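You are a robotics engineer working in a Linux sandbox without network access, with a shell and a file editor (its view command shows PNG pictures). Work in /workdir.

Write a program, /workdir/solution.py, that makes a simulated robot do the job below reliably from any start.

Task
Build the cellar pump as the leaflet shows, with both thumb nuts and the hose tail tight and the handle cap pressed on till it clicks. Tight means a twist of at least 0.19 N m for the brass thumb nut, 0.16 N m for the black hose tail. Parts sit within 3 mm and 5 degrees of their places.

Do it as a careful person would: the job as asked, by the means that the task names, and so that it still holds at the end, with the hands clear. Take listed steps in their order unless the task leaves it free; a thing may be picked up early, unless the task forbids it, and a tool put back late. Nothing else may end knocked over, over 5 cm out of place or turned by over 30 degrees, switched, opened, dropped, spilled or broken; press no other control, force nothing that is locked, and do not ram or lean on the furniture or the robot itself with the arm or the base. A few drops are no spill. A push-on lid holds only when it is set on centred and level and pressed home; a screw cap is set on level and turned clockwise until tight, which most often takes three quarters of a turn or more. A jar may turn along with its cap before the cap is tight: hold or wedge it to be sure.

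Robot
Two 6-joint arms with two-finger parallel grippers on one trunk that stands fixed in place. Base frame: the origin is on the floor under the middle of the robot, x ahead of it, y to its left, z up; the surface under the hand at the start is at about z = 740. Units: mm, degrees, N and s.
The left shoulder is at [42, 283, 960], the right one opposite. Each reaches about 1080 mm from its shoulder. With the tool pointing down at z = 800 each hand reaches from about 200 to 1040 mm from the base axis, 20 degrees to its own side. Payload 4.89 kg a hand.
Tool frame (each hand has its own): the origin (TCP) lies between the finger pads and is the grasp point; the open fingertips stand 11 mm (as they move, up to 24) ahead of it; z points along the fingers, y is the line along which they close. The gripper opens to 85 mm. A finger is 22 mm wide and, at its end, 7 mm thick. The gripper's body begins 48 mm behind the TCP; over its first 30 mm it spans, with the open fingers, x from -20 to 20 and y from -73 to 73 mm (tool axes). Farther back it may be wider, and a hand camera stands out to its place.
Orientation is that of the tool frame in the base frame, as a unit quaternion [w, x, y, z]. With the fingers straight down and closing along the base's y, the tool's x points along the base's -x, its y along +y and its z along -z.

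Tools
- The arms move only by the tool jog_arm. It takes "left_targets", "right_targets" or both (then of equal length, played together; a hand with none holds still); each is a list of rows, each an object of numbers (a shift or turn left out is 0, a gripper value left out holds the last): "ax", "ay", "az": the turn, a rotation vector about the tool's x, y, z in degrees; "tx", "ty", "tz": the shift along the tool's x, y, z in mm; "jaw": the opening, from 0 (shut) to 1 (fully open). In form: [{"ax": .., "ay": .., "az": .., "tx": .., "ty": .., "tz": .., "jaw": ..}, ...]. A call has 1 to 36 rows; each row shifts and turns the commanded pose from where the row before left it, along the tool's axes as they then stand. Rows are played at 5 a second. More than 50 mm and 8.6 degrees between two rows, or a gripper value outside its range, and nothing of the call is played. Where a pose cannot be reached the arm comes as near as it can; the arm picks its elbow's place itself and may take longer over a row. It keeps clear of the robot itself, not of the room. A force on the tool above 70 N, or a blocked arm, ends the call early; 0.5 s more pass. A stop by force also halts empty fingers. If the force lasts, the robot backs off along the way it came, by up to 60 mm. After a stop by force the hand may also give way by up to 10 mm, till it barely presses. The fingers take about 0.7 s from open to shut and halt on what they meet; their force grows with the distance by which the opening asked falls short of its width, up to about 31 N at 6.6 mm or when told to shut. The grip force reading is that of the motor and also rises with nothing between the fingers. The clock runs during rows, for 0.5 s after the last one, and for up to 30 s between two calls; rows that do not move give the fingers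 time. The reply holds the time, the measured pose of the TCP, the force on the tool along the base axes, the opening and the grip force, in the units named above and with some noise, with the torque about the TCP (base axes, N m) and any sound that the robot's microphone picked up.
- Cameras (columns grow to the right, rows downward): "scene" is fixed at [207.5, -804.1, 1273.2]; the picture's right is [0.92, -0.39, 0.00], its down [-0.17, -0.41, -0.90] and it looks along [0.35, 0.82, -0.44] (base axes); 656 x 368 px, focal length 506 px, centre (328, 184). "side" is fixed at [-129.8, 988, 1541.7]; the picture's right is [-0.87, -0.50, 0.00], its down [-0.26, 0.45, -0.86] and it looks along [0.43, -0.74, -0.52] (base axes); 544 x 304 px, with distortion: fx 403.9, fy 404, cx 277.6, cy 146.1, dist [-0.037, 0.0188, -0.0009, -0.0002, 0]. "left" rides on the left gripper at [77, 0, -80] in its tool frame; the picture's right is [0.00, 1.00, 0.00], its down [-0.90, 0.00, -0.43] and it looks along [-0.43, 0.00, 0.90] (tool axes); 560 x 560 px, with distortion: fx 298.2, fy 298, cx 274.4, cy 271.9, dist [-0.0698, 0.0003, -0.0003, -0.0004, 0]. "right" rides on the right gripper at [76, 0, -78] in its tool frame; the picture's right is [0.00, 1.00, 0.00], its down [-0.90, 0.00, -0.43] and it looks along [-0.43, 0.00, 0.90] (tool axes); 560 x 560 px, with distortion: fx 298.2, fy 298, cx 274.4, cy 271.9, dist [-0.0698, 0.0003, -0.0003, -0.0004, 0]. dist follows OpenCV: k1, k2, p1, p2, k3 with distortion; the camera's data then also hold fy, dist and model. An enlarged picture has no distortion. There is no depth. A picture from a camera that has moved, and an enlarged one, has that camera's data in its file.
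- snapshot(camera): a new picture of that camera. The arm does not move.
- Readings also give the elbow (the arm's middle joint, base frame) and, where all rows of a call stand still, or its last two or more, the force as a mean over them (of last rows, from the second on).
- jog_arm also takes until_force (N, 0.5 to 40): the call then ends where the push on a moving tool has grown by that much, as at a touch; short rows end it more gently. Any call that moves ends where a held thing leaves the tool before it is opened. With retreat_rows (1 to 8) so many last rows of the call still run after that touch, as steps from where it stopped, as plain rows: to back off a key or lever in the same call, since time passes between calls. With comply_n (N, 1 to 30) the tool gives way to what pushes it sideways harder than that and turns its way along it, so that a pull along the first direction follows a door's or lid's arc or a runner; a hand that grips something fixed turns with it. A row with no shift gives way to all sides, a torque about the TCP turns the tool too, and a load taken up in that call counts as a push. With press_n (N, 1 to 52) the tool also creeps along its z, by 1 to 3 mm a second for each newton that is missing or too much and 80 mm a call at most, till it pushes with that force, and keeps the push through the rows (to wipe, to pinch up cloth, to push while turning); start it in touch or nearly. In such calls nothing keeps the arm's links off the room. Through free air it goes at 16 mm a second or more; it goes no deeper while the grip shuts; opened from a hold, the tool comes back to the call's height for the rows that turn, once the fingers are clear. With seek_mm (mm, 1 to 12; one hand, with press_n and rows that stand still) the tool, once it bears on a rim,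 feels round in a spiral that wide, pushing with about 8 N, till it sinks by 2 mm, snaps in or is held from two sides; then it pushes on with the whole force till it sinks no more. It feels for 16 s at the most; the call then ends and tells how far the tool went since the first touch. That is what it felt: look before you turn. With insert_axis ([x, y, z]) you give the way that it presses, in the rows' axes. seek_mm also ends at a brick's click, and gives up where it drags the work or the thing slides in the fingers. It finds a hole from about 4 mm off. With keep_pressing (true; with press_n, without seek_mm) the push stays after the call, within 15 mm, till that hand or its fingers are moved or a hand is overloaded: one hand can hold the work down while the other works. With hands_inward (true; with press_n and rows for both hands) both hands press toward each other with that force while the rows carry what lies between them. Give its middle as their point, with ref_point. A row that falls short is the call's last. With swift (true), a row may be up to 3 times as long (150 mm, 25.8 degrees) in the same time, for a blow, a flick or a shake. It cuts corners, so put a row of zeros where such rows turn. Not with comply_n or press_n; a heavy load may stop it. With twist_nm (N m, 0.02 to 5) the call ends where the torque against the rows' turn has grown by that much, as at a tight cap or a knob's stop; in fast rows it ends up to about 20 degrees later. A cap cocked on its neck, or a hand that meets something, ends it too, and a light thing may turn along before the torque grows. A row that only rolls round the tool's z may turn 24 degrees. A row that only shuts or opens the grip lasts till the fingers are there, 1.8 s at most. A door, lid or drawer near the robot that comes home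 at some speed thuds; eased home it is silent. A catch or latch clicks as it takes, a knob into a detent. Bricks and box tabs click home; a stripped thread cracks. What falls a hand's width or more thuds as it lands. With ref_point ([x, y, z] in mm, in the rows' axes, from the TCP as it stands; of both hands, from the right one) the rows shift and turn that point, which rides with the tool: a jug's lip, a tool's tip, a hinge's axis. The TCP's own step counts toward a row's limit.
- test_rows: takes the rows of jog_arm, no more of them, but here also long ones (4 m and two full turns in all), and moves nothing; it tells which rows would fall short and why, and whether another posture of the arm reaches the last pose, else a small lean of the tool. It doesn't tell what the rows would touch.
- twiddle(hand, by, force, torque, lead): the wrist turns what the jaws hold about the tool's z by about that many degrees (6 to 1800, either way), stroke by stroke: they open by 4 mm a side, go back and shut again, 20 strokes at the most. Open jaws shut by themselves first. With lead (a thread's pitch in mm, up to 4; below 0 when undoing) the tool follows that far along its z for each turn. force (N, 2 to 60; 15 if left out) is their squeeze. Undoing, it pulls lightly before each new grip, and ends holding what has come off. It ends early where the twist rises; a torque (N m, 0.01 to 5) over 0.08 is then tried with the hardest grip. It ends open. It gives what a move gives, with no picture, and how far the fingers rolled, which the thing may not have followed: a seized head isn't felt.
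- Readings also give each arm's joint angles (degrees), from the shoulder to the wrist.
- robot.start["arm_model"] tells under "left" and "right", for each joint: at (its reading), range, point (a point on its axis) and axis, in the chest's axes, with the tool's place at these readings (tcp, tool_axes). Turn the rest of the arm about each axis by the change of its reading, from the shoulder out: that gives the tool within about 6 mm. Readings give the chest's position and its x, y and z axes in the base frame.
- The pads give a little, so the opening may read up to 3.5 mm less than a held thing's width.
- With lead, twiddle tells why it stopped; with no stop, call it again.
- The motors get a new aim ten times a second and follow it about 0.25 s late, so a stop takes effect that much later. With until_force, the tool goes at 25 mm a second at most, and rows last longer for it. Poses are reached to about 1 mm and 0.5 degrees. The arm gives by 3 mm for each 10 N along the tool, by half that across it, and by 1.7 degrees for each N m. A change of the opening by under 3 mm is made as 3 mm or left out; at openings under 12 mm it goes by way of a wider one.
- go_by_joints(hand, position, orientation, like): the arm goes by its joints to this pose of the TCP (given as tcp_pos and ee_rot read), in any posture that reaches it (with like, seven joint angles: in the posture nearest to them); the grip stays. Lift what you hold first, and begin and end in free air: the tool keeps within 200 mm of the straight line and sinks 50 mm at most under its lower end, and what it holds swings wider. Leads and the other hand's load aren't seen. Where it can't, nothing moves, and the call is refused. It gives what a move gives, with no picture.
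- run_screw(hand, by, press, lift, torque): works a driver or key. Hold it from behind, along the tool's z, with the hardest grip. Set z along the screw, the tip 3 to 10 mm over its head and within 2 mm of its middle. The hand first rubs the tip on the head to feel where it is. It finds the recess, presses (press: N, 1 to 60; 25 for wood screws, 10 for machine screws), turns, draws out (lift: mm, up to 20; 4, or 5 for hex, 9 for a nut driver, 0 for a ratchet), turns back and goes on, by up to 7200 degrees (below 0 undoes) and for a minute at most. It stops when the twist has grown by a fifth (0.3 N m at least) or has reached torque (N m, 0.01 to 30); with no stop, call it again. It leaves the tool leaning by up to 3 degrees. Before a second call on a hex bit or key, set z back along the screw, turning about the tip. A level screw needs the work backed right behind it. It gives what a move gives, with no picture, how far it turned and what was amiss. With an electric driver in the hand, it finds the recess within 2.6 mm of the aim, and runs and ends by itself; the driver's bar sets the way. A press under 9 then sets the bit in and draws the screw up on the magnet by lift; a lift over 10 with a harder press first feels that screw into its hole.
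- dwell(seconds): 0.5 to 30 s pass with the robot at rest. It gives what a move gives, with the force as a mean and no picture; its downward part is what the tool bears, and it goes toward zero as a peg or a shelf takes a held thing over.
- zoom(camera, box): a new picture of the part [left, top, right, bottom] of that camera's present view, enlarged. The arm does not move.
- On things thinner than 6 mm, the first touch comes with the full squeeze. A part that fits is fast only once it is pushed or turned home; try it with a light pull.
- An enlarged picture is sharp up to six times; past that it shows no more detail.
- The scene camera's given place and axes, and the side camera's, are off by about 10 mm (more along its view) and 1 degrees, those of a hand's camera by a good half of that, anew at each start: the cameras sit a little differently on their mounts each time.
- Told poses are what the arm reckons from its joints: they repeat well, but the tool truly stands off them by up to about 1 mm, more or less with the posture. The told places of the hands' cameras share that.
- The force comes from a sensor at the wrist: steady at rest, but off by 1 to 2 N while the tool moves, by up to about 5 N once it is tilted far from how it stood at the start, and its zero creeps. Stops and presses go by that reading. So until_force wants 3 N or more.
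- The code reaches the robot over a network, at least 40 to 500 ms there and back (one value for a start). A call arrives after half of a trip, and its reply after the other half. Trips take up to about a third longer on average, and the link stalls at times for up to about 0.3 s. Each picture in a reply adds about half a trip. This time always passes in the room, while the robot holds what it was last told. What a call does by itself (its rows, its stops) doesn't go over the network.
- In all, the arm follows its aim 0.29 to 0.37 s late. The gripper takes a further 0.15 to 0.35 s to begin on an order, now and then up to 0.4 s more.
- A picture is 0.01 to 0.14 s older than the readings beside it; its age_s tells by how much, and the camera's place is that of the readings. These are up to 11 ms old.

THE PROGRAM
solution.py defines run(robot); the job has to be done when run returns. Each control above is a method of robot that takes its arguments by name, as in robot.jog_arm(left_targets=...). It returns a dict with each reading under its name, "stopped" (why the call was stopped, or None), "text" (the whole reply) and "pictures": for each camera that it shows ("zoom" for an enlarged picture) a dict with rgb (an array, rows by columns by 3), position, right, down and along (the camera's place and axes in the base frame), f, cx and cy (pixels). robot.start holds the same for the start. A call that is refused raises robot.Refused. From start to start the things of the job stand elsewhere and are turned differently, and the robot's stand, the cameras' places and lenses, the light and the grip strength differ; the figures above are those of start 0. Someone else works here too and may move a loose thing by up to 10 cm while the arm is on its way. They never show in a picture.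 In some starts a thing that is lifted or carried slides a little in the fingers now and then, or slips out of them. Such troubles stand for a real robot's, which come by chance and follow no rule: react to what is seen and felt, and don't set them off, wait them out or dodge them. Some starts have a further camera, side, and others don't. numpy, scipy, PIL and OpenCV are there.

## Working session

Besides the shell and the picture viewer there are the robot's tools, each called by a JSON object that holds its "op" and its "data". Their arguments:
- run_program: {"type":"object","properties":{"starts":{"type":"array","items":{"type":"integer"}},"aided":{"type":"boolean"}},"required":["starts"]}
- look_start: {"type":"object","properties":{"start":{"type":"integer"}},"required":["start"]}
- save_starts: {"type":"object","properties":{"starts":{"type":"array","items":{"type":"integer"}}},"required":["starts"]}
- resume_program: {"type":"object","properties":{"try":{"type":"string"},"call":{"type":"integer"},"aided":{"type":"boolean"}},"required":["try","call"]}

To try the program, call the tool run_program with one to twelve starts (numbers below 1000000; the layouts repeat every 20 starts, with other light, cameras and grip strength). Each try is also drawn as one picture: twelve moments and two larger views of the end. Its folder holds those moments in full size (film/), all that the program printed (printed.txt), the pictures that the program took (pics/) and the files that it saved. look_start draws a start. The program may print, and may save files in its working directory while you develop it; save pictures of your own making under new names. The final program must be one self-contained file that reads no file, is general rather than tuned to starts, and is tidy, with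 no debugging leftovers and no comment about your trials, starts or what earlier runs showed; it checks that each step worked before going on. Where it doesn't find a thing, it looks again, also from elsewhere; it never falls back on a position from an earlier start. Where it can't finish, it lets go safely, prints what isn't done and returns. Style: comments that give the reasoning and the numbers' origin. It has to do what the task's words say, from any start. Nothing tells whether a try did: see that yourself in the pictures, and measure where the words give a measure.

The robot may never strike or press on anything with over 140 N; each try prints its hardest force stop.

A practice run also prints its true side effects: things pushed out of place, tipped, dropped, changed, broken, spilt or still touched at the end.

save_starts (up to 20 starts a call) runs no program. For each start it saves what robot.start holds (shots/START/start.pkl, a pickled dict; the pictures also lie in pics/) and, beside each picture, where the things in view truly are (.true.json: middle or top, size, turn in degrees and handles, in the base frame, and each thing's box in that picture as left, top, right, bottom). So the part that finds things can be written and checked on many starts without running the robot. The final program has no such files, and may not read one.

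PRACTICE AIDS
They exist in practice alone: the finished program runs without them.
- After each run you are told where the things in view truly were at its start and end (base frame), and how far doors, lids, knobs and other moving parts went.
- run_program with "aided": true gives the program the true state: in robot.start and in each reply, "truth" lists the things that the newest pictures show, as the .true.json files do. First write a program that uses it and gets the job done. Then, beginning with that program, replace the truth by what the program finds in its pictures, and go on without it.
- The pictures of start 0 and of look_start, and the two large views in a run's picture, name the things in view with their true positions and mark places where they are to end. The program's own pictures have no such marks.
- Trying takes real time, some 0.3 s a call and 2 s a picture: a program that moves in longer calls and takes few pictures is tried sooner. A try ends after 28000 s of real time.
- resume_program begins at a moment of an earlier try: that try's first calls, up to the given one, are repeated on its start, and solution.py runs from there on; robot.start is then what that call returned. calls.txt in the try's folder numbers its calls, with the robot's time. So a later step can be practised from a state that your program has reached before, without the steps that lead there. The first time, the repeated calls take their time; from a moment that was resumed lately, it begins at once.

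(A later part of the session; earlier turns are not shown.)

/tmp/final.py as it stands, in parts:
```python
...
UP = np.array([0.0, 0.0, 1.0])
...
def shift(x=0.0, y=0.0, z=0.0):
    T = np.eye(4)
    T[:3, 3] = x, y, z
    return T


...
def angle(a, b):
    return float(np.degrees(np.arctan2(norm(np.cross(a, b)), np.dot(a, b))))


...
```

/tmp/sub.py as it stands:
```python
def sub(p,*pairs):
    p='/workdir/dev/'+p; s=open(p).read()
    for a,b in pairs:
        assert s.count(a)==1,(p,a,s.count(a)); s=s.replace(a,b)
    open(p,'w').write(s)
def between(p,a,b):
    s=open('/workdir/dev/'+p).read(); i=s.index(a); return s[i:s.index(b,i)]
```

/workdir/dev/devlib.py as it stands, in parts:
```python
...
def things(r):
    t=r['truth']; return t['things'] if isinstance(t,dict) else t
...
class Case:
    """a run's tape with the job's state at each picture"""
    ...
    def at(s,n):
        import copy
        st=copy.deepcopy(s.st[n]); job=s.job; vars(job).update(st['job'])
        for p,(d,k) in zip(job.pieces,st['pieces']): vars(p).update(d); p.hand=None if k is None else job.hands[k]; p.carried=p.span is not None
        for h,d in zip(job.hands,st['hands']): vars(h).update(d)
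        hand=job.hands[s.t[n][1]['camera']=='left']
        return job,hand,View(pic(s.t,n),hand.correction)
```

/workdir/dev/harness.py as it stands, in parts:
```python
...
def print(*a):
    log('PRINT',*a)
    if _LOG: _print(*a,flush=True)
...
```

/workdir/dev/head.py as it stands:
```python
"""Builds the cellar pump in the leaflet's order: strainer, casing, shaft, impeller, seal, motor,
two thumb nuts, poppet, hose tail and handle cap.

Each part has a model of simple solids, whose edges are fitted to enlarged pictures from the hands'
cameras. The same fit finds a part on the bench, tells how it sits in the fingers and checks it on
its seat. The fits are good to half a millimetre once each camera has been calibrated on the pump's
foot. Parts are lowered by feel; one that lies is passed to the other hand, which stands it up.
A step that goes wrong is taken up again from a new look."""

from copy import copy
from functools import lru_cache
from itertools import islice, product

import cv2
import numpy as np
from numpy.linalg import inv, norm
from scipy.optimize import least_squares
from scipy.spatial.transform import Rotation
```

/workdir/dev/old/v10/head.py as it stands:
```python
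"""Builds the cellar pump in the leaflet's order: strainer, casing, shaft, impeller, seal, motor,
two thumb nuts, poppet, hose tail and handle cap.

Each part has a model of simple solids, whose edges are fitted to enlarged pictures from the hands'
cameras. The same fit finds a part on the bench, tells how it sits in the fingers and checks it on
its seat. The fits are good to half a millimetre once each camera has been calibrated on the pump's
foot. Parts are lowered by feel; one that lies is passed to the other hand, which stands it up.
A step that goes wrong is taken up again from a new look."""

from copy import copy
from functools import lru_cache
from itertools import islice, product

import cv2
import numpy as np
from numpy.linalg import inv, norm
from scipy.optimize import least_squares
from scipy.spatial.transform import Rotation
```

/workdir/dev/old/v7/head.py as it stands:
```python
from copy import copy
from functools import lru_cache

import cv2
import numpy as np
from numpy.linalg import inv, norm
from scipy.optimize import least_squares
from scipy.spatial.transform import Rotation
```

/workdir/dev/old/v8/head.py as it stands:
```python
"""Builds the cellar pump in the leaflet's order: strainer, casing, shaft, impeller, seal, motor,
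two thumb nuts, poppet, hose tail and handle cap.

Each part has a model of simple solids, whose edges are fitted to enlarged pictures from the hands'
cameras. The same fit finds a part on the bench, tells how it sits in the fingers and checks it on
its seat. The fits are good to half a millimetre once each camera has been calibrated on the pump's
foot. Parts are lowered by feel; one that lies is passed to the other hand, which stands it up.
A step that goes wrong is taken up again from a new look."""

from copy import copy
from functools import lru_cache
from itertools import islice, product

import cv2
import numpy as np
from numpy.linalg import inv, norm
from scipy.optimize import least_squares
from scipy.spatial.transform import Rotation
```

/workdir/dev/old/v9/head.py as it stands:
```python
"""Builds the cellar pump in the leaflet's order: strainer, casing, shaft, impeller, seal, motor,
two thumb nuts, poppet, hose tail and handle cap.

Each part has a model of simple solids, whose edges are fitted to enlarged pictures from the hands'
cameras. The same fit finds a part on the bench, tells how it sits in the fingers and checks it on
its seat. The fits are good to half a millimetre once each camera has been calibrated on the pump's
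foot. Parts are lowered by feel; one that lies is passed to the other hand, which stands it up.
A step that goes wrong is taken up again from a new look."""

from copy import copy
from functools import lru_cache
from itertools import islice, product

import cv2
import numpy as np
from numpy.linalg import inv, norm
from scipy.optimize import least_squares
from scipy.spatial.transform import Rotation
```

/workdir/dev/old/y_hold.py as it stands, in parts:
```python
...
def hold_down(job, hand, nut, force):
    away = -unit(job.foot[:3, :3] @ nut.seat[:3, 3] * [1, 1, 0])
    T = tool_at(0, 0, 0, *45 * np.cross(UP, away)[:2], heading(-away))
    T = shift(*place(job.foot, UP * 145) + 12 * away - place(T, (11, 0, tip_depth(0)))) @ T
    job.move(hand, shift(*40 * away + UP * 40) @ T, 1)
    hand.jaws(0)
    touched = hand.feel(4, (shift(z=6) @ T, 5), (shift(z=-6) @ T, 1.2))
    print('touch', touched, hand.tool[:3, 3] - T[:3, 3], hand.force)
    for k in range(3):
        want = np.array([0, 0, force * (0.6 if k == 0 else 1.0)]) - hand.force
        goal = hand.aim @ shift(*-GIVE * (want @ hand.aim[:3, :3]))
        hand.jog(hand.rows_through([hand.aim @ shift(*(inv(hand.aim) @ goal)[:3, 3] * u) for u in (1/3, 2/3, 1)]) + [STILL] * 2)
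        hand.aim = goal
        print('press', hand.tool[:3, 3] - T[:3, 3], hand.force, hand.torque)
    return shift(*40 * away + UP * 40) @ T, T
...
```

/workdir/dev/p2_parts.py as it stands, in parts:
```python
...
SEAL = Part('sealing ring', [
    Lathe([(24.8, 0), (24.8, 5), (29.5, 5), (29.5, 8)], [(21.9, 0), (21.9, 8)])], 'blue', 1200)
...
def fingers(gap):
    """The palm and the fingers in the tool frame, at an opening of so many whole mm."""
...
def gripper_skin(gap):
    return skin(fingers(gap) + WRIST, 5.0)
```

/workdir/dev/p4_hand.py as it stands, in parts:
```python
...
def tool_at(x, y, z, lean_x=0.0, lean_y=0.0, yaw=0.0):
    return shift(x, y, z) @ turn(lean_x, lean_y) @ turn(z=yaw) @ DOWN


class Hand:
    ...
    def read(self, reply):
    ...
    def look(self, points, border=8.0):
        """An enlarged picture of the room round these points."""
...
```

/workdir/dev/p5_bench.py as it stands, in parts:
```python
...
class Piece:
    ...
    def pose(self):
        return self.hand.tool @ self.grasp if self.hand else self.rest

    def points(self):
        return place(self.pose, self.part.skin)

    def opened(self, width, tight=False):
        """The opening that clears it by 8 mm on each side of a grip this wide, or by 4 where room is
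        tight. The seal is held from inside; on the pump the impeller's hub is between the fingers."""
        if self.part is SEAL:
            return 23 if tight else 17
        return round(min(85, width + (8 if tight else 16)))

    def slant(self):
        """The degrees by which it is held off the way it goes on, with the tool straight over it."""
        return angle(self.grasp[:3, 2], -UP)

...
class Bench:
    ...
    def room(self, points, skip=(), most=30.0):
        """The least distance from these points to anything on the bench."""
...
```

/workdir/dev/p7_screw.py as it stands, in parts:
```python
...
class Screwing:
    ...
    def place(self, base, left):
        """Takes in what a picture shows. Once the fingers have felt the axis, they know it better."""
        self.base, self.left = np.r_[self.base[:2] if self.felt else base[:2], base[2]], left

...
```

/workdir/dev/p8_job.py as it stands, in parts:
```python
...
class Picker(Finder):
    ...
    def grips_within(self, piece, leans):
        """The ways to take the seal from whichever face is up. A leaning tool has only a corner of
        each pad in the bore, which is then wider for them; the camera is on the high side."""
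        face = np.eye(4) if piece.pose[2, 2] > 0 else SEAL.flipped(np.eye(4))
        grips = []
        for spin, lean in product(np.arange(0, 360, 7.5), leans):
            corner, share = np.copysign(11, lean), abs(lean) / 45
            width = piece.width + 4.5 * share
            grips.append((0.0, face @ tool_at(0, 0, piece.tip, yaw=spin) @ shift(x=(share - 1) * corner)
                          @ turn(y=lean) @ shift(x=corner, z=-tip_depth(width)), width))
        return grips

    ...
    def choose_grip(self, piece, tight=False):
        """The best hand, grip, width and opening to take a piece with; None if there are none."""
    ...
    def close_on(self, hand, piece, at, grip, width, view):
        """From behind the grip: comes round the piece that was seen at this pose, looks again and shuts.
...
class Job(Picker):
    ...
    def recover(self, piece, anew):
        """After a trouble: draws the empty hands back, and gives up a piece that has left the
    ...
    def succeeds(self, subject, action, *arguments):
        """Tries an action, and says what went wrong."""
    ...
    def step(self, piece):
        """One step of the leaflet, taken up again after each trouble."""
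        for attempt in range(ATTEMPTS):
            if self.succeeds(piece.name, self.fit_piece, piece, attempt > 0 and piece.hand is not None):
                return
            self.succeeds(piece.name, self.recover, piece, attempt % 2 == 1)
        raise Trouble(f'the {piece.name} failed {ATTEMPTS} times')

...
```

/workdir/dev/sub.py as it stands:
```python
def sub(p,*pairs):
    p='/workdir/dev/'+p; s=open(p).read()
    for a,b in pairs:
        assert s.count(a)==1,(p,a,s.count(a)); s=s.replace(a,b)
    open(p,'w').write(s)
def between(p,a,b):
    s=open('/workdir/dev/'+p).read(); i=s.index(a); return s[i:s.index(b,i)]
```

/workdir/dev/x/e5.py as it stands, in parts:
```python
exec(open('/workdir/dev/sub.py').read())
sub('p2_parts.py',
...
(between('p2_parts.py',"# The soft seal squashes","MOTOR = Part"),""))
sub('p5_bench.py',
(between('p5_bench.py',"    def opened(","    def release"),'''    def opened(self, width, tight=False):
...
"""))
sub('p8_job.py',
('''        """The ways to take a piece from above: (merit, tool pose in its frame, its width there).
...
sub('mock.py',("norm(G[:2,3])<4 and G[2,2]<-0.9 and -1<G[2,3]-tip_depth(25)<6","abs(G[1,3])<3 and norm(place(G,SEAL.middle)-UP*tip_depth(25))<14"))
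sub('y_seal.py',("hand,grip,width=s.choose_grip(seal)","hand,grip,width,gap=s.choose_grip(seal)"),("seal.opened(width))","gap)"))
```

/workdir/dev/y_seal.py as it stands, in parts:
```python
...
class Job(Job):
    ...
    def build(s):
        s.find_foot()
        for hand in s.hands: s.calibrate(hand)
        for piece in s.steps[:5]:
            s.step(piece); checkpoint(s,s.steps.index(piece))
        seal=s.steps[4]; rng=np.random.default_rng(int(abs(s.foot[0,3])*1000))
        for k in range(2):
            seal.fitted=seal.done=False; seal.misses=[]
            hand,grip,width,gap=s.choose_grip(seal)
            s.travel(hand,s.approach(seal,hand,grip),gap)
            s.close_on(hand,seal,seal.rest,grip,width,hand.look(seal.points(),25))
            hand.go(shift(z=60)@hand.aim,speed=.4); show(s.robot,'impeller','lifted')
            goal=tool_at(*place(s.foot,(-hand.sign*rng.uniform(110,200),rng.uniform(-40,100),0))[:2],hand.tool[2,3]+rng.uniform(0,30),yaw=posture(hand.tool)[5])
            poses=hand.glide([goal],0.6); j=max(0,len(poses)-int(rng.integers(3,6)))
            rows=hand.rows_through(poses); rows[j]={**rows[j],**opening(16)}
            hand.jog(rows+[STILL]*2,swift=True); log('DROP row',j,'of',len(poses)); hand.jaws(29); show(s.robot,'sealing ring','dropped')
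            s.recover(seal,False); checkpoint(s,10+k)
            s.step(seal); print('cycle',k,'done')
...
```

```bash
cd /workdir/dev; cat > /tmp/v4.py <<'EOF'
exec(open('/workdir/dev/devlib.py').read())
for r,n in ((60,203),(61,174),(63,146),(65,162),(66,146),(69,187),(71,176),(72,206),(62,159),(67,191),(68,143)):
    c=Case(f'038_start{r}'); n=min(k for k in c.st if k>=n and c.st[k]['pieces'][4][0]['rest'] is not None); job,hand,v=c.at(n); seal=job.steps[4]; t0=time.process_time()
    print(r,n,(inv(job.foot)@seal.rest)[:3,3],round(angle(seal.rest[:3,2],UP))); g=job.choose_grip(seal); print('   ->',g is not None,round(time.process_time()-t0,1))
EOF
python3 /tmp/v4.py
```

```text
60 203 [85.23 11.15 23.38] 65
  grip right [ 577.17 -103.93  789.46   52.07   10.69  -61.44] merit 10.048524638612317 (-12, 12) [30.2, 17]
   -> True 0.1
61 174 [ 97.14 -36.41  11.51] 169
  grip right [ 517.74 -202.61  781.21   47.75  -24.24 -114.44] merit 2.0188743466796226 (43,) [33.3, 17]
   -> True 0.2
63 146 [140.98  -3.76   6.29] 180
   -> False 2.2
65 162 [-97.24  45.2    7.86] 22
  grip left [655.64 150.27 787.96 -19.77  -8.26 112.08] merit 2.2116243758658825 (43,) [33.3, 17]
   -> True 0.7
66 146 [122.74   2.57   6.12] 180
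   -> False 1.8
69 187 [-64.63   1.67  33.29] 64
   -> False 0.4
71 176 [-63.12  -4.55  53.51] 65
  grip left [538.38  34.34 822.35 -22.64 -31.12 -57.23] merit -1.0717966508370138 (28,) [31.8, 23]
   -> True 0.3
72 206 [57.17 28.23 19.53] 55
  grip right [ 757.48 -111.58  789.47   25.42   37.04    4.09] merit 7.973006422908116 (-12, 12) [30.2, 17]
   -> True 1.1
62 159 [ 0.26  4.23 50.11] 10
  grip left [560.15  55.87 828.3   -1.27  -9.87  -7.48] merit 1.8899299983692415 (0,) [29.0, 23]
   -> True 1.9
67 205 [21.98  1.21 65.53] 32
  grip right [608.78  19.41 840.06  31.99  -4.76 -83.56] merit 6.904481092562682 (0,) [29.0, 17]
   -> True 0.3
68 143 [-84.79  23.05  24.09] 60
   -> False 0.4
```

```bash
cd /workdir/dev; python3 - <<'EOF'
exec(open('/workdir/dev/sub.py').read())
sub('p8_job.py',("for spin, lean in product(np.arange(0, 360, 7.5), leans):","for spin, lean, higher in product(np.arange(0, 360, 7.5), leans, (0, 1.2)):"),
("grips.append((0.0, face @ tool_at(0, 0, piece.tip, yaw=spin) @ shift(x=(share - 1) * corner)","grips.append((-3 * higher, face @ tool_at(0, 0, piece.tip + higher, yaw=spin) @ shift(x=(share - 1) * corner)"))
EOF
cat > /tmp/v5.py <<'EOF'
exec(open('/workdir/dev/devlib.py').read())
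for r,n in ((63,146),(66,146),(69,187)):
    c=Case(f'038_start{r}'); n=min(k for k in c.st if k>=n and c.st[k]['pieces'][4][0]['rest'] is not None); job,hand,v=c.at(n); seal=job.steps[4]; t0=time.process_time()
    print(r,n,(inv(job.foot)@seal.rest)[:3,3],round(angle(seal.rest[:3,2],UP))); g=job.choose_grip(seal); print('   ->',g is not None,round(time.process_time()-t0,1))
print(things(c.t[n][2]) and [x for x in things(c.t[n][2]) if 'seal' in x['name']], place(seal.rest,SEAL.middle), job.room(seal.points(),[seal]))
for lean in (0,12,28,43):
    out=[]
    for m,grip,w in job.grips_within(seal,(lean,)):
        goal=seal.pose@grip; L=angle(goal[:3,2],-UP)
        if L<60: out.append((round(job.room(place(goal,gripper_skin(round(w))),[seal],6),1),*[round(job.room(place(goal@shift(z=-b),gripper_skin(g)),[seal],6),1) for g in (17,23) for b in (0,25)],round(L),m))
    print(lean,sorted(out)[::-1][:3])
EOF
python3 /tmp/v5.py
```

```text
63 146 [140.98  -3.76   6.29] 180
  grip right [ 664.68 -136.13  778.94    0.89   43.21   -1.27] merit -3.288749466333526 (43,) [33.3, 17]
   -> True 0.5
66 146 [122.74   2.57   6.12] 180
  grip right [ 721.18 -167.39  778.67    2.23   43.19   -2.91] merit -3.773272869737489 (43,) [33.3, 17]
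   -> True 0.5
69 187 [-64.63   1.67  33.29] 64
   -> False 0.9
[{'name': 'blue sealing ring', 'centre': [563.0, 73.0, 790.0], 'size': [59.0, 59.0, 8.0], 'yaw': 163.0, 'tilt': 64, 'foot_top_z': [760.0, 820.0]}] [562.66  73.85 786.86] -1.523942911172913
0 []
12 [(1.4, -4.1, 6.0, -2.0, 6.0, 52, -3.5999999999999996), (1.2, -4.0, 6.0, -2.2, 6.0, 52, -3.5999999999999996), (1.1, -4.0, 6.0, -2.4, 6.0, 52, 0)]
28 [(2.3, -3.8, 6.0, -2.1, 6.0, 39, -3.5999999999999996), (2.3, -3.8, 6.0, -2.1, 6.0, 37, -3.5999999999999996), (2.1, -4.0, 6.0, -2.5, 6.0, 36, -3.5999999999999996)]
43 [(2.4, -4.0, 3.6, -2.6, 4.9, 22, -3.5999999999999996), (2.3, -4.0, 4.1, -2.1, 6.0, 24, -3.5999999999999996), (2.3, -4.0, 4.0, -2.6, 5.1, 21, -3.5999999999999996)]
```

```bash
cd /workdir/dev; python3 - <<'EOF'
exec(open('/workdir/dev/sub.py').read())
sub('p5_bench.py',(between('p5_bench.py',"    def opened(","    def slant"),'''    def opened(self, width, tight=False):
        """The opening that clears it by 8 mm on each side of a grip this wide, or by 4 where room is
        tight. The seal is held from inside, and on the pump the impeller's hub is between the fingers."""
        if self.part is SEAL:
            return round(width - (6 if tight else 12))
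        return round(min(85, width + (8 if tight else 16)))

'''))
EOF
python3 /tmp/v5.py | head -8; python3 mock.py 3 drop=sealing\ ring lie=2 | tail -2;  python3 mock.py 10,12 | tail -6; python3 build.py
```

```text
63 146 [140.98  -3.76   6.29] 180
  grip right [ 664.68 -136.13  778.94    0.89   43.21   -1.27] merit -3.073020432493719 (43,) [33.3, 21]
   -> True 0.5
66 146 [122.74   2.57   6.12] 180
  grip right [ 721.18 -167.39  778.67    2.23   43.19   -2.91] merit -3.555844878869116 (43,) [33.3, 21]
   -> True 0.4
69 187 [-64.63   1.67  33.29] 64
   -> False 0.9
The pump is built.
   t 780 [34, 27, 28, 27, 85, 26, 123, 151, 46, 23, 117, 25] calls 213 cpu 21 {'grip': (1.7, 195), 'bones/10': (25.6, 556), 'gripF': (16.7, 610), 'load': (12.0, 229), 'hands': (4.4, 244)} [0.0, 0.0, 0.0, 0.0, 0.0, 0.0, 0.0, 0.0, 0.0, 0.0, 0.0]
With the valve poppet: the valve poppet cannot be handed over.
The pump is built.
   t 779 [36, 28, 28, 27, 28, 25, 125, 151, 41, 70, 124, 28] calls 211 cpu 28 {'grip': (1.6, 198), 'bones/10': (25.7, 497), 'gripF': (16.7, 513), 'load': (21.0, 617), 'hands': (8.4, 607)} [0.0, 0.0, 0.0, 0.0, 0.0, 0.0, 0.0, 0.0, 0.0, 0.0, 0.0]
== layout 12
The pump is built.
   t 722 [34, 28, 28, 27, 29, 25, 128, 148, 41, 24, 117, 27] calls 194 cpu 18 {'grip': (1.7, 195), 'bones/10': (25.3, 535), 'gripF': (13.7, 378), 'load': (23.3, 611), 'hands': (10.4, 599)} [0.0, 0.0, 0.0, 0.0, 0.0, 0.0, 0.0, 0.0, 0.0, 0.0, 0.0]
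2198 lines
```

```bash
cd /workdir/dev; python3 - <<'EOF'
exec(open('/workdir/dev/sub.py').read())
sub('y_seal.py',("for k in range(2):","for k in range(3):"),
("            s.close_on(hand,seal,seal.rest,grip,width,hand.look(seal.points(),25))\n","            if not s.succeeds('take-off',s.close_on,hand,seal,seal.rest,grip,width,hand.look(seal.points(),25)): s.recover(seal,False); s.step(seal); continue\n"),
("j=max(0,len(poses)-int(rng.integers(3,6)))","j=max(1,len(poses)-int(rng.integers(3,6)))"))
EOF
python3 build.py
```

```text
2198 lines
```

{"op": "run_program", "data": {"starts": [60,61,63,65,66,69,72,73], "aided": true}}

```text
start 60: the program ran to its end; ended at 608 s after 268 calls; force stops 0; side effects: none; picture: runs/039_start60/film.png
truly, at the start (base frame, mm): slotted strainer ring middle [471.0, 187.0, 762.0], turned -179.0 degrees; yellow pump casing middle [634.0, 311.0, 774.0], turned 156.0 degrees; white ceramic shaft middle [495.0, -145.0, 785.0], turned -90.0 degrees; red impeller middle [580.0, -155.0, 773.0], turned -90.0 degrees; blue sealing ring middle [693.0, 155.0, 765.0], turned -90.0 degrees; pump motor middle [737.0, -294.0, 796.0], turned 172.0 degrees; green valve poppet middle [399.0, -223.0, 754.0], turned 175.0 degrees; brass thumb nut middle [662.0, 6.0, 760.0], turned 21.0 degrees; brass thumb nut middle [603.0, -215.0, 760.0], turned 173.0 degrees; black hose tail middle [489.0, -301.0, 769.0], turned -154.0 degrees; yellow handle cap middle [695.0, -110.0, 774.0], turned -90.0 degrees; pump leaflet middle [872.0, 5.0, 873.0], turned -90.0 degrees; pump work board middle [600.0, 5.0, 759.0], turned -90.0 degrees; pump foot middle [560.0, 5.0, 791.0], turned -90.0 degrees
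truly, at the end (base frame, mm): slotted strainer ring middle [560.0, 5.0, 772.0], turned -149.0 degrees; yellow pump casing middle [536.0, 6.0, 804.0], turned -90.0 degrees; white ceramic shaft middle [560.0, 5.0, 799.0], turned -84.0 degrees; red impeller middle [560.0, 5.0, 807.0], turned -92.0 degrees; blue sealing ring middle [559.0, 6.0, 805.0], turned 57.0 degrees; pump motor middle [737.0, -294.0, 796.0], turned 172.0 degrees; green valve poppet middle [399.0, -223.0, 754.0], turned 175.0 degrees; brass thumb nut middle [662.0, 6.0, 760.0], turned 21.0 degrees; brass thumb nut middle [603.0, -215.0, 760.0], turned 173.0 degrees; black hose tail middle [491.0, -305.0, 769.0], turned -110.0 degrees; yellow handle cap middle [695.0, -110.0, 774.0], turned -90.0 degrees
With the sealing ring: the sealing ring is not on its seat.
cycle 0 done
cycle 1 done
cycle 2 done
Not done: motor, thumb nut, thumb nut, valve poppet, hose tail, handle cap.
sim 608 cpu 101 calls 268

start 61: the program ran to its end; ended at 684 s after 335 calls; force stops 0; side effects: none; picture: runs/039_start61/film.png
truly, at the start (base frame, mm): slotted strainer ring middle [456.0, 123.0, 762.0], turned -9.0 degrees; yellow pump casing middle [632.0, 223.0, 774.0], turned 28.0 degrees; white ceramic shaft middle [495.0, -245.0, 785.0], turned -90.0 degrees; red impeller middle [584.0, -298.0, 773.0], turned 30.0 degrees; blue sealing ring middle [693.0, 55.0, 765.0], turned -90.0 degrees; pump motor middle [727.0, -399.0, 796.0], turned 23.0 degrees; green valve poppet middle [491.0, -439.0, 766.0], turned 11.0 degrees; brass thumb nut middle [746.0, -9.0, 760.0], turned -96.0 degrees; brass thumb nut middle [668.0, -37.0, 760.0], turned -17.0 degrees; black hose tail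 middle [503.0, -367.0, 769.0], turned -77.0 degrees; yellow handle cap middle [724.0, -284.0, 774.0], turned 0.0 degrees; pump foot middle [560.0, -95.0, 791.0], turned -90.0 degrees; pump work board middle [600.0, -95.0, 759.0], turned -90.0 degrees
truly, at the end (base frame, mm): slotted strainer ring middle [560.0, -95.0, 772.0], turned 21.0 degrees; yellow pump casing middle [536.0, -95.0, 804.0], turned -90.0 degrees; white ceramic shaft middle [560.0, -95.0, 799.0], turned -101.0 degrees; red impeller middle [560.0, -95.0, 807.0], turned 38.0 degrees; blue sealing ring middle [560.0, -95.0, 805.0], turned -110.0 degrees; pump motor middle [727.0, -399.0, 796.0], turned 23.0 degrees; green valve poppet middle [491.0, -439.0, 766.0], turned 11.0 degrees; brass thumb nut middle [746.0, -9.0, 760.0], turned -97.0 degrees; brass thumb nut middle [668.0, -37.0, 760.0], turned -17.0 degrees; black hose tail middle [499.0, -368.0, 769.0], turned -121.0 degrees; yellow handle cap middle [724.0, -284.0, 774.0], turned 0.0 degrees
With the sealing ring: the sealing ring is not seen in the fingers.
With the sealing ring: the sealing ring is not seen in the fingers.
cycle 0 done
With the sealing ring: the sealing ring has moved.
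cycle 1 done
cycle 2 done
Not done: motor, thumb nut, thumb nut, valve poppet, hose tail, handle cap.
sim 684 cpu 129 calls 335

start 63: the program ran to its end; ended at 680 s after 336 calls; force stops 0; side effects: none; picture: runs/039_start63/film.png
truly, at the start (base frame, mm): slotted strainer ring middle [558.0, 188.0, 762.0], turned 51.0 degrees; yellow pump casing middle [729.0, 336.0, 774.0], turned 1.0 degrees; white ceramic shaft middle [595.0, -145.0, 785.0], turned -90.0 degrees; red impeller middle [806.0, -199.0, 773.0], turned 83.0 degrees; blue sealing ring middle [793.0, 155.0, 765.0], turned -90.0 degrees; pump motor middle [739.0, -364.0, 794.0], turned -74.0 degrees; green valve poppet middle [553.0, -254.0, 766.0], turned -70.0 degrees; brass thumb nut middle [691.0, 228.0, 760.0], turned 89.0 degrees; brass thumb nut middle [732.0, 138.0, 760.0], turned 172.0 degrees; black hose tail middle [496.0, -134.0, 757.0], turned 154.0 degrees; yellow handle cap middle [795.0, -110.0, 774.0], turned -90.0 degrees; pump foot middle [660.0, 5.0, 791.0], turned -90.0 degrees; pump work board middle [700.0, 5.0, 759.0], turned -90.0 degrees
truly, at the end (base frame, mm): slotted strainer ring middle [660.0, 5.0, 772.0], turned 85.0 degrees; yellow pump casing middle [636.0, 5.0, 804.0], turned -90.0 degrees; white ceramic shaft middle [660.0, 5.0, 799.0], turned -78.0 degrees; red impeller middle [660.0, 5.0, 807.0], turned 82.0 degrees; blue sealing ring middle [660.0, 5.0, 805.0], turned -54.0 degrees; pump motor middle [739.0, -364.0, 794.0], turned -74.0 degrees; green valve poppet middle [553.0, -254.0, 766.0], turned -70.0 degrees; brass thumb nut middle [691.0, 228.0, 760.0], turned 89.0 degrees; brass thumb nut middle [732.0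, 138.0, 760.0], turned 172.0 degrees; black hose tail middle [496.0, -134.0, 757.0], turned 154.0 degrees; yellow handle cap middle [795.0, -110.0, 774.0], turned -90.0 degrees
With the sealing ring: the sealing ring is not seen in the fingers.
cycle 0 done
With the sealing ring: the sealing ring is not seen in the fingers.
cycle 1 done
cycle 2 done
Not done: motor, thumb nut, thumb nut, valve poppet, hose tail, handle cap.
sim 680 cpu 119 calls 336

start 65: the program ran to its end; ended at 490 s after 242 calls; force stops 0; side effects: none; picture: runs/039_start65/film.png
truly, at the start (base frame, mm): slotted strainer ring middle [476.0, 212.0, 758.0], turned -47.0 degrees; yellow pump casing middle [627.0, 383.0, 774.0], turned -168.0 degrees; white ceramic shaft middle [545.0, -95.0, 785.0], turned -90.0 degrees; red impeller middle [771.0, 93.0, 773.0], turned 72.0 degrees; blue sealing ring middle [743.0, 205.0, 765.0], turned -90.0 degrees; pump motor middle [642.0, -319.0, 791.0], turned -174.0 degrees; green valve poppet middle [572.0, -130.0, 766.0], turned -169.0 degrees; brass thumb nut middle [741.0, 266.0, 760.0], turned -55.0 degrees; brass thumb nut middle [651.0, 165.0, 760.0], turned -10.0 degrees; black hose tail middle [490.0, -269.0, 763.0], turned -108.0 degrees; yellow handle cap middle [710.0, -168.0, 774.0], turned -17.0 degrees; pump foot middle [610.0, 55.0, 791.0], turned -90.0 degrees; pump work board middle [650.0, 55.0, 759.0], turned -90.0 degrees; pump leaflet middle [929.0, 71.0, 873.0], turned -91.0 degrees
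truly, at the end (base frame, mm): slotted strainer ring middle [610.0, 55.0, 772.0], turned -46.0 degrees; yellow pump casing middle [586.0, 55.0, 804.0], turned -90.0 degrees; white ceramic shaft middle [610.0, 55.0, 799.0], turned -93.0 degrees; red impeller middle [610.0, 54.0, 807.0], turned 72.0 degrees; blue sealing ring middle [609.0, 55.0, 805.0], turned -56.0 degrees; pump motor middle [642.0, -319.0, 791.0], turned -174.0 degrees; green valve poppet middle [572.0, -130.0, 766.0], turned -169.0 degrees; brass thumb nut middle [741.0, 266.0, 760.0], turned -55.0 degrees; brass thumb nut middle [651.0, 165.0, 760.0], turned -9.0 degrees; black hose tail middle [490.0, -269.0, 763.0], turned -107.0 degrees; yellow handle cap middle [710.0, -168.0, 774.0], turned -17.0 degrees
cycle 0 done
cycle 1 done
With the sealing ring: the sealing ring has moved.
cycle 2 done
Not done: motor, thumb nut, thumb nut, valve poppet, hose tail, handle cap.
sim 490 cpu 94 calls 242

start 66: the program ran to its end; ended at 630 s after 287 calls; force stops 0; side effects: none; picture: runs/039_start66/film.png
truly, at the start (base frame, mm): slotted strainer ring middle [605.0, 161.0, 762.0], turned -118.0 degrees; yellow pump casing middle [781.0, 284.0, 774.0], turned -30.0 degrees; white ceramic shaft middle [645.0, -195.0, 785.0], turned -90.0 degrees; red impeller middle [843.0, -199.0, 773.0], turned -167.0 degrees; blue sealing ring middle [843.0, 105.0, 765.0], turned -90.0 degrees; pump motor middle [837.0, -367.0, 796.0], turned 31.0 degrees; green valve poppet middle [573.0, -243.0, 754.0], turned -177.0 degrees; brass thumb nut middle [865.0, 11.0, 760.0], turned -80.0 degrees; brass thumb nut middle [849.0, -261.0, 760.0], turned -3.0 degrees; black hose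 tail middle [622.0, -315.0, 769.0], turned 97.0 degrees; yellow handle cap middle [821.0, -113.0, 774.0], turned 117.0 degrees; pump foot middle [710.0, -45.0, 791.0], turned -90.0 degrees; pump work board middle [750.0, -45.0, 759.0], turned -90.0 degrees
truly, at the end (base frame, mm): slotted strainer ring middle [710.0, -45.0, 772.0], turned -89.0 degrees; yellow pump casing middle [685.0, -44.0, 804.0], turned -91.0 degrees; white ceramic shaft middle [710.0, -45.0, 799.0], turned -79.0 degrees; red impeller middle [709.0, -45.0, 807.0], turned -177.0 degrees; blue sealing ring middle [709.0, -44.0, 805.0], turned -96.0 degrees; pump motor middle [837.0, -367.0, 796.0], turned 31.0 degrees; green valve poppet middle [573.0, -243.0, 754.0], turned -177.0 degrees; brass thumb nut middle [865.0, 11.0, 760.0], turned -80.0 degrees; brass thumb nut middle [849.0, -261.0, 760.0], turned -3.0 degrees; black hose tail middle [618.0, -316.0, 769.0], turned 141.0 degrees; yellow handle cap middle [821.0, -113.0, 774.0], turned 117.0 degrees
cycle 0 done
With the sealing ring: the sealing ring is not seen in the fingers.
cycle 1 done
cycle 2 done
Not done: motor, thumb nut, thumb nut, valve poppet, hose tail, handle cap.
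sim 630 cpu 105 calls 287

start 69: the program ran to its end; ended at 605 s after 277 calls; force stops 1, the hardest at 70 N; side effects: none; picture: runs/039_start69/film.png
truly, at the start (base frame, mm): slotted strainer ring middle [473.0, 264.0, 762.0], turned -128.0 degrees; yellow pump casing middle [667.0, 310.0, 774.0], turned -76.0 degrees; white ceramic shaft middle [495.0, -145.0, 785.0], turned -90.0 degrees; red impeller middle [570.0, -126.0, 773.0], turned 77.0 degrees; blue sealing ring middle [693.0, 155.0, 765.0], turned -90.0 degrees; pump motor middle [682.0, -306.0, 796.0], turned 88.0 degrees; green valve poppet middle [463.0, -249.0, 766.0], turned -80.0 degrees; brass thumb nut middle [641.0, 46.0, 760.0], turned 21.0 degrees; brass thumb nut middle [620.0, 116.0, 760.0], turned -163.0 degrees; black hose tail middle [400.0, -142.0, 757.0], turned 115.0 degrees; yellow handle cap middle [704.0, -78.0, 774.0], turned 135.0 degrees; pump foot middle [560.0, 5.0, 791.0], turned -90.0 degrees; pump work board middle [600.0, 5.0, 759.0], turned -90.0 degrees; pump leaflet middle [872.0, 5.0, 873.0], turned -90.0 degrees
truly, at the end (base frame, mm): slotted strainer ring middle [560.0, 5.0, 772.0], turned -98.0 degrees; yellow pump casing middle [536.0, 5.0, 804.0], turned -90.0 degrees; white ceramic shaft middle [560.0, 5.0, 799.0], turned -91.0 degrees; red impeller middle [561.0, 6.0, 807.0], turned 73.0 degrees; blue sealing ring middle [559.0, 4.0, 805.0], turned -135.0 degrees; pump motor middle [682.0, -306.0, 796.0], turned 88.0 degrees; green valve poppet middle [463.0, -249.0, 766.0], turned -80.0 degrees; brass thumb nut middle [641.0, 46.0, 760.0], turned 21.0 degrees; brass thumb nut middle [620.0, 116.0, 760.0],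 turned -163.0 degrees; black hose tail middle [400.0, -142.0, 757.0], turned 115.0 degrees; yellow handle cap middle [704.0, -78.0, 774.0], turned 135.0 degrees
cycle 0 done
With the sealing ring: the fingers met something on their way to the sealing ring.
cycle 1 done
cycle 2 done
Not done: motor, thumb nut, thumb nut, valve poppet, hose tail, handle cap.
sim 605 cpu 110 calls 277

start 72: the program ran to its end; ended at 762 s after 315 calls; force stops 0; side effects: none; picture: runs/039_start72/film.png
truly, at the start (base frame, mm): slotted strainer ring middle [645.0, 136.0, 762.0], turned 14.0 degrees; yellow pump casing middle [719.0, 297.0, 774.0], turned 159.0 degrees; white ceramic shaft middle [645.0, -195.0, 785.0], turned -90.0 degrees; red impeller middle [780.0, -179.0, 773.0], turned 49.0 degrees; blue sealing ring middle [843.0, 105.0, 765.0], turned -90.0 degrees; pump motor middle [763.0, -358.0, 796.0], turned -114.0 degrees; green valve poppet middle [551.0, -245.0, 754.0], turned -57.0 degrees; brass thumb nut middle [824.0, 18.0, 760.0], turned -15.0 degrees; brass thumb nut middle [806.0, -63.0, 760.0], turned -144.0 degrees; black hose tail middle [581.0, -480.0, 757.0], turned 43.0 degrees; yellow handle cap middle [867.0, -156.0, 774.0], turned -18.0 degrees; pump foot middle [710.0, -45.0, 791.0], turned -90.0 degrees; pump work board middle [750.0, -45.0, 759.0], turned -90.0 degrees
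truly, at the end (base frame, mm): slotted strainer ring middle [710.0, -44.0, 772.0], turned 43.0 degrees; yellow pump casing middle [686.0, -44.0, 805.0], turned -90.0 degrees; white ceramic shaft middle [710.0, -45.0, 800.0], turned -78.0 degrees; red impeller middle [711.0, -45.0, 807.0], turned 50.0 degrees; blue sealing ring middle [709.0, -44.0, 803.0], turned 180.0 degrees; pump motor middle [763.0, -358.0, 796.0], turned -114.0 degrees; green valve poppet middle [551.0, -245.0, 754.0], turned -57.0 degrees; brass thumb nut middle [824.0, 18.0, 760.0], turned -15.0 degrees; brass thumb nut middle [806.0, -63.0, 760.0], turned -144.0 degrees; black hose tail middle [581.0, -480.0, 757.0], turned 43.0 degrees; yellow handle cap middle [867.0, -156.0, 774.0], turned -18.0 degrees
With the sealing ring: the sealing ring is not seen in the fingers.
cycle 0 done
cycle 1 done
With the sealing ring: the sealing ring is not seen in the fingers.
With the sealing ring: the fingers missed the sealing ring.
cycle 2 done
Not done: motor, thumb nut, thumb nut, valve poppet, hose tail, handle cap.
sim 762 cpu 139 calls 315

start 73: the program ran to its end; ended at 623 s after 254 calls; force stops 0; side effects: none; picture: runs/039_start73/film.png
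truly, at the start (base frame, mm): slotted strainer ring middle [525.0, 162.0, 758.0], turned 8.0 degrees; yellow pump casing middle [665.0, 295.0, 774.0], turned -4.0 degrees; white ceramic shaft middle [595.0, -145.0, 785.0], turned -90.0 degrees; red impeller middle [767.0, 46.0, 773.0], turned -89.0 degrees; blue sealing ring middle [793.0, 155.0, 765.0], turned -90.0 degrees; pump motor middle [735.0, -358.0, 794.0], turned 140.0 degrees; green valve poppet middle [633.0, -227.0, 766.0], turned -95.0 degrees; brass thumb nut middle [838.0, -215.0, 760.0], turned -86.0 degrees; brass thumb nut middle [741.0, -46.0, 760.0], turned 162.0 degrees; black hose tail middle [500.0, -207.0, 757.0], turned 119.0 degrees; yellow handle cap middle [774.0, -141.0, 774.0], turned -137.0 degrees; pump foot middle [660.0, 5.0, 791.0], turned -90.0 degrees; pump work board middle [700.0, 5.0, 759.0], turned -90.0 degrees
truly, at the end (base frame, mm): slotted strainer ring middle [660.0, 5.0, 772.0], turned 8.0 degrees; yellow pump casing middle [636.0, 5.0, 804.0], turned -90.0 degrees; white ceramic shaft middle [660.0, 5.0, 799.0], turned -92.0 degrees; red impeller middle [659.0, 5.0, 807.0], turned -88.0 degrees; blue sealing ring middle [665.0, -62.0, 791.0], turned -157.0 degrees; pump motor middle [735.0, -358.0, 794.0], turned 140.0 degrees; green valve poppet middle [633.0, -227.0, 766.0], turned -95.0 degrees; brass thumb nut middle [838.0, -215.0, 760.0], turned -86.0 degrees; brass thumb nut middle [741.0, -46.0, 760.0], turned 162.0 degrees; black hose tail middle [500.0, -207.0, 757.0], turned 119.0 degrees; yellow handle cap middle [774.0, -141.0, 774.0], turned -137.0 degrees
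With the casing: the casing has moved.
With the sealing ring: the sealing ring is not seen in the fingers.
With the sealing ring: no grip on the sealing ring was found.
With the sealing ring: no grip on the sealing ring was found.
With the sealing ring: no grip on the sealing ring was found.
With the sealing ring: no grip on the sealing ring was found.
Stopped, as the sealing ring failed 4 times.
Not done: sealing ring, motor, thumb nut, thumb nut, valve poppet, hose tail, handle cap.
sim 623 cpu 228 calls 254
```

```bash
cd /workdir/runs; for d in 039_*; do echo "== $d"; grep -a "CHECK False\|TRUTH dropped\|PRINT.*seal\|  grip \|hand over\|stopped" $d/log.txt | grep -av "impeller\|until_force\|push on the tool" | awk '{n=substr($1,2)+0} n>100' | sed "s/'centre': //; s/'foot_top_z'.*//; s/sealing ring//; s/  */ /g; s/\.0\b//g; s/merit [-0-9.]*//" | cut -c1-120 | uniq -f2 | head -24; done
```

```text
== 039_start60
#114 276s CHECK False gap 23.2
#114 276s PRINT With the : the sealing ring is not on its seat.
#123 288s grip left [556.29 14.81 831.75 -31.13 -9.88 104.31]  (43,) [33.3, 21]
#130 307s CHECK False gap 20.8
#138 334s grip left [502.76 156.62 777.95 0.03 -0.24 0.03]  (0,) [29, 17]
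#154 367s grip right [562.51 -2.71 827.84 39.64 15.61 -67.1 ]  (43,) [33.3, 21]
#165 394s TRUTH dropped {[676, -305, 760], 'yaw': 16, 'tilt': 9, 
#173 402s grip right [ 675.39 -309.19 782.27 10.87 -1.59 -22.66]  (0,) [29, 17]
#189 440s grip left [566.93 7.74 827.45 -16.4 38.63 22.31]  (43,) [33.3, 21]
#200 468s TRUTH dropped {[572, 168, 756], 'yaw': 77, 'tilt': 0, 
#208 475s grip left [572.07 167.01 778.02 -0.07 0.01 -0.01]  (0,) [29, 17]
#228 521s grip right [567.3 3.69 827.8 5.52 41.64 -7.49]  (43,) [33.3, 21]
#239 550s TRUTH dropped {[594, -164, 756], 'yaw': 57, 'tilt': 0, 
#247 557s grip right [ 593.64 -164.3 778.86 0.01 0.03 -0.01]  (0,) [29, 17]
== 039_start61
#123 266s PRINT With the : the sealing ring is not seen in the fingers.
#133 281s grip left [557.95 -94.52 828.29 3.46 -6.99 30. ]  (0,) [29, 23]
#140 298s CHECK False gap 23.6
#157 329s grip right [ 564.04 -103.07 828.29 37.1 21.05 -59.48]  (43,) [33.3, 21]
#171 359s TRUTH dropped {[634, -200, 756], 'yaw': -115, 'tilt': 0, 
#179 366s grip right [ 633.27 -198.73 778.57 0.02 0.04 0.01]  (0,) [29, 17]
#197 403s PRINT With the : the sealing ring is not seen in the fingers.
#205 412s grip left [558.4 -92.34 825.07 2.64 -0.65 105.01]  (0,) [29, 23]
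#212 429s CHECK False gap 22.4
#212 429s grip left [558.03 -92.08 830.61 12.42 -0.27 -74.93]  (0,) [29, 23]
#219 445s CHECK False gap 22.4
#231 470s grip left [559.2 -87.38 828.23 -42.93 -0.74 89.9 ]  (43,) [33.3, 21]
#244 498s TRUTH dropped {[630, 79, 758], 'yaw': -21, 'tilt': 4, 
#252 505s grip left [629.21 79.83 779.77 0.01 -0.11 0.01]  (0,) [29, 17]
#257 522s PRINT With the : the sealing ring has moved.
#264 529s grip left [611.81 127.34 778.79 -0.01 0.11 0.01]  (0,) [29, 17]
#279 568s grip right [566. -98.78 828.2 21.52 36.43 -29.79]  (43,) [33.3, 21]
#290 594s TRUTH dropped {[643, -128, 759], 'yaw': -5, 'tilt': 174, 
#298 600s grip right [ 642.8 -125.61 778.86 -3.32 2.11 52.51]  (0,) [29, 17]
#301 611s grip right [ 651.35 -133.92 780.43 26.73 41.63 -32.44]  (43,) [33.3, 21]
#313 641s hand over [440.6 -95. 953.1 68.5 -0.06 89.9 ] [440.58 -49.16 962.3 -68.03 0.12 -7.51] 12.66
== 039_start63
#105 235s grip left [792.46 154.55 786.71 -0.09 0.12 89.9 ]  (0,) [29, 17]
#126 276s grip right [660.79 -4.76 828.18 42.47 4.73 -82.11]  (43,) [33.3, 21]
#140 307s TRUTH dropped {[719, -140, 756], 'yaw': -173, 'tilt': 0, 
#148 314s grip right [ 718.42 -139.91 778.21 0.03 0.05 -0.1 ]  (0,) [29, 17]
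#173 365s PRINT With the : the sealing ring is not seen in the fingers.
#183 380s grip right [658.74 4.36 828.23 -7.46 -4.68 -75.1 ]  (0,) [29, 23]
#190 397s CHECK False gap 22.7
#205 428s grip left [665.29 10.25 828.22 -30.33 29.69 44.71]  (43,) [33.3, 21]
#216 454s TRUTH dropped {[694, 93, 762], 'yaw': -102, 'tilt': 13, 
#224 461s grip left [695.8 94.77 786.51 -2.4 8.07 44.89]  (0,) [29, 17]
#243 504s PRINT With the : the sealing ring is not seen in the fingers.
#251 514s grip right [659.4 3.61 829.26 -11.22 -1.07 89.9 ]  (0,) [29, 23]
#258 533s CHECK False gap 23.7
#276 566s grip right [667.94 3.76 828.16 5.88 41.79 -7.74]  (43,) [33.3, 21]
#288 592s TRUTH dropped {[756, -61, 756], 'yaw': -71, 'tilt': 180, 
#296 599s grip right [752.84 -64.22 778.7 -0.02 0.01 -0.1 ]  (0,) [29, 17]
#299 609s grip right [762.45 -65.78 778.26 24.43 35.41 -34.62]  (43,) [33.3, 21]
#311 634s hand over [540.2 5.8 953. 68.21 -0.14 89.9 ] [540.1 50.52 961.83 -67.46 -0.13 0.41] 13.67
== 039_start65
#101 216s grip left [742.19 204.67 787.57 0.01 0.07 -0.16]  (0,) [29, 17]
#116 245s grip left [617.12 56.15 827.46 -5.41 41.89 7.33]  (43,) [33.3, 21]
#126 268s TRUTH dropped {[615, 180, 761], 'yaw': -97, 'tilt': 12, 
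#134 274s grip left [609.89 181.23 783.24 -4.87 -11.72 -15.15]  (0,) [29, 17]
#161 329s grip left [616.63 55.15 828. -0.07 41.96 -0.22]  (43,) [33.3, 21]
#172 356s TRUTH dropped {[651, 238, 756], 'yaw': -62, 'tilt': 0, 
#180 362s grip left [650.66 237.64 778.27 -0.04 0.01 -0.16]  (0,) [29, 17]
#198 402s grip left [613.86 61.16 827.49 -34.06 25.56 52.22]  (43,) [33.3, 21]
#208 424s TRUTH dropped {[620, 210, 756], 'yaw': -56, 'tilt': 0, 
#216 430s grip left [619.57 209.12 778.19 -0.05 -0. -0.16]  (0,) [29, 17]
#221 446s PRINT With the : the sealing ring has moved.
#228 453s grip left [597.01 214.69 778.08 -0.05 -0.01 -0.16]  (0,) [29, 17]
== 039_start66
#111 262s grip left [842.76 105.75 787.32 0. 0.07 -0.05]  (0,) [29, 17]
#134 308s grip left [711.13 -36.62 827.94 -41.6 10.28 74.68]  (43,) [33.3, 21]
#144 334s TRUTH dropped {[736, 109, 756], 'yaw': -60, 'tilt': 0, 
#152 342s grip left [735.76 109.73 778.46 -0.01 0.02 -0.05]  (0,) [29, 17]
#172 388s grip left [711.15 -36.45 827.99 -41.49 10.32 74.56]  (43,) [33.3, 21]
#183 414s TRUTH dropped {[757, 50, 758], 'yaw': -76, 'tilt': 5, 
#191 422s grip left [758.52 52.51 780.34 -3.89 4.08 44.95]  (0,) [29, 17]
#216 477s PRINT With the : the sealing ring is not seen in the fingers.
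#226 494s grip left [708.15 -44.17 828.3 8.06 3.22 -37.55]  (0,) [29, 23]
#233 514s CHECK False gap 22.8
#248 545s grip right [716.53 -46.85 827.85 16.33 38.67 -22.33]  (43,) [33.3, 21]
#262 576s TRUTH dropped {[677, -282, 761], 'yaw': -127, 'tilt': 12, 
#270 584s grip right [ 681.16 -283.84 782.55 6.65 11.15 -30.05]  (0,) [29, 17]
== 039_start69
#113 262s grip left [563.88 13.44 827.39 -37.02 20.66 59.7 ]  (43,) [33.3, 21]
#126 291s TRUTH dropped {[625, 113, 756], 'yaw': -173, 'tilt': 0, 
#134 298s grip left [632.51 108.29 779.48 21.67 37.19 -30.23]  (43,) [33.3, 27]
#148 340s grip left [492.09 249.98 777.22 0.14 -0.29 -0.2 ]  (0,) [29, 17]
#154 354s ~ jog_arm stops so far: 1, the hardest at 70 N | stopped in row 1 (left hand): the force on the tool passed it
#161 368s grip right [567. 2.67 827.4 16.61 38.54 -22.48]  (43,) [33.3, 21]
#172 394s TRUTH dropped {[621, -56, 761], 'yaw': -67, 'tilt': 169, 
#180 400s grip right [632.87 -60.3 777.56 25.83 44.79 -30.34]  (43,) [33.3, 21]
#184 414s ~ jog_arm the right wrist leant on something, up to 22 N | stops so far: 2, the hardest at 70 N | stopped in r
#184 414s PRINT With the : the fingers met something on their way to the sealing ring.
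#191 421s grip right [632.98 -60.19 777.01 25.86 44.53 -30.26]  (43,) [33.3, 21]
#204 458s hand over [439.3 5.9 952.6 68.73 0.06 90.1 ] [439.56 51.36 962.27 -68.42 -0.31 0.12] 13.21
#227 499s grip left [567.55 10.24 827.56 -21.2 36.42 29.66]  (43,) [33.3, 21]
#237 524s TRUTH dropped {[640, 48, 756], 'yaw': -164, 'tilt': 180, 
#245 531s grip left [646.01 42.11 778.22 26.33 33.96 -37.71]  (43,) [33.3, 27]
#254 561s hand over [439.2 4.9 951.7 -68.32 -0.46 -89.8 ] [438.98 -39.67 960. 68.37 0.13 -7.33] 11
== 039_start72
#101 259s grip left [842.99 105.25 786.62 -0.05 0.08 89.91]  (0,) [29, 17]
#113 288s PRINT With the : the sealing ring is not seen in the fingers.
#133 330s CHECK False gap 85.1
#133 330s grip left [725.02 -25.53 843.77 -14.04 10.17 49.1 ]  (-12, 12) [30.2, 18]
#140 349s CHECK False gap 18.4
#152 378s grip right [715.71 -51.9 828.64 34.1 25.23 -52.42]  (43,) [33.3, 21]
#163 408s TRUTH dropped {[711, -189, 756], 'yaw': 127, 'tilt': 0, 
#171 415s grip right [ 710.25 -188.77 778.42 0.04 0.04 -0.09]  (0,) [29, 17]
#185 456s grip right [713.34 -52.73 828.71 39.62 15.68 -67.14]  (43,) [33.3, 21]
#195 483s TRUTH dropped {[776, -114, 756], 'yaw': 59, 'tilt': 180, 
#206 505s grip right [ 783.26 -120.05 779.05 27.36 33.16 -39.52]  (43,) [33.3, 21]
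#216 532s hand over [590.6 -44.7 952.8 68.73 -0.06 89.9 ] [591.27 0.93 961.97 -68.76 0.18 -0.14] 12.81
#236 575s grip left [713.75 -37.16 828.56 -37.01 20.96 59.3 ]  (43,) [33.3, 21]
#246 602s TRUTH dropped {[687, 103, 756], 'yaw': -177, 'tilt': 0, 
#254 610s grip left [686.73 102.97 777.79 -0.02 0.02 -0.09]  (0,) [29, 17]
#274 662s PRINT With the : the sealing ring is not seen in the fingers.
#284 680s grip left [709.16 -44.01 826.52 -4.85 0.58 59.91]  (0,) [29, 23]
#291 703s CHECK False gap 23.2
#297 717s PRINT With the : the fingers missed the sealing ring.
#306 730s grip left [ 701. -46.16 825.71 11.06 -41.55 -165.09]  (43,) [33.3, 21]
== 039_start73
#113 266s grip left [793.32 154.37 786.3 -0.06 0.1 89.98]  (0,) [29, 17]
#126 295s PRINT With the : the sealing ring is not seen in the fingers.
#134 304s grip right [656.45 4.29 829.78 -1.24 11.57 7.48]  (0,) [29, 23]
#141 321s CHECK False gap 23.2
#153 346s grip right [663.16 -2.13 827.9 37.26 20.53 -59.66]  (43,) [33.3, 21]
#163 369s TRUTH dropped {[665, -62, 791], 'yaw': -157, 'tilt': 62, 
#182 413s PRINT With the : no grip on the sealing ring was found.
#217 498s grip right [663.85 -89.11 826.67 44.96 29.52 -89.03]  (-12, 12) [30.2, 18]
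#222 525s grip right [667.1 -81.29 821.36 48.66 17.6 -63.4 ]  (-12, 12) [30.2, 24]
#228 549s PRINT With the : no grip on the sealing ring was found.
#253 620s PRINT Stopped, as the failed 4 times.
#254 623s PRINT Not done: , motor, thumb nut, thumb nut, valve poppet, hose tail, handle cap.
```

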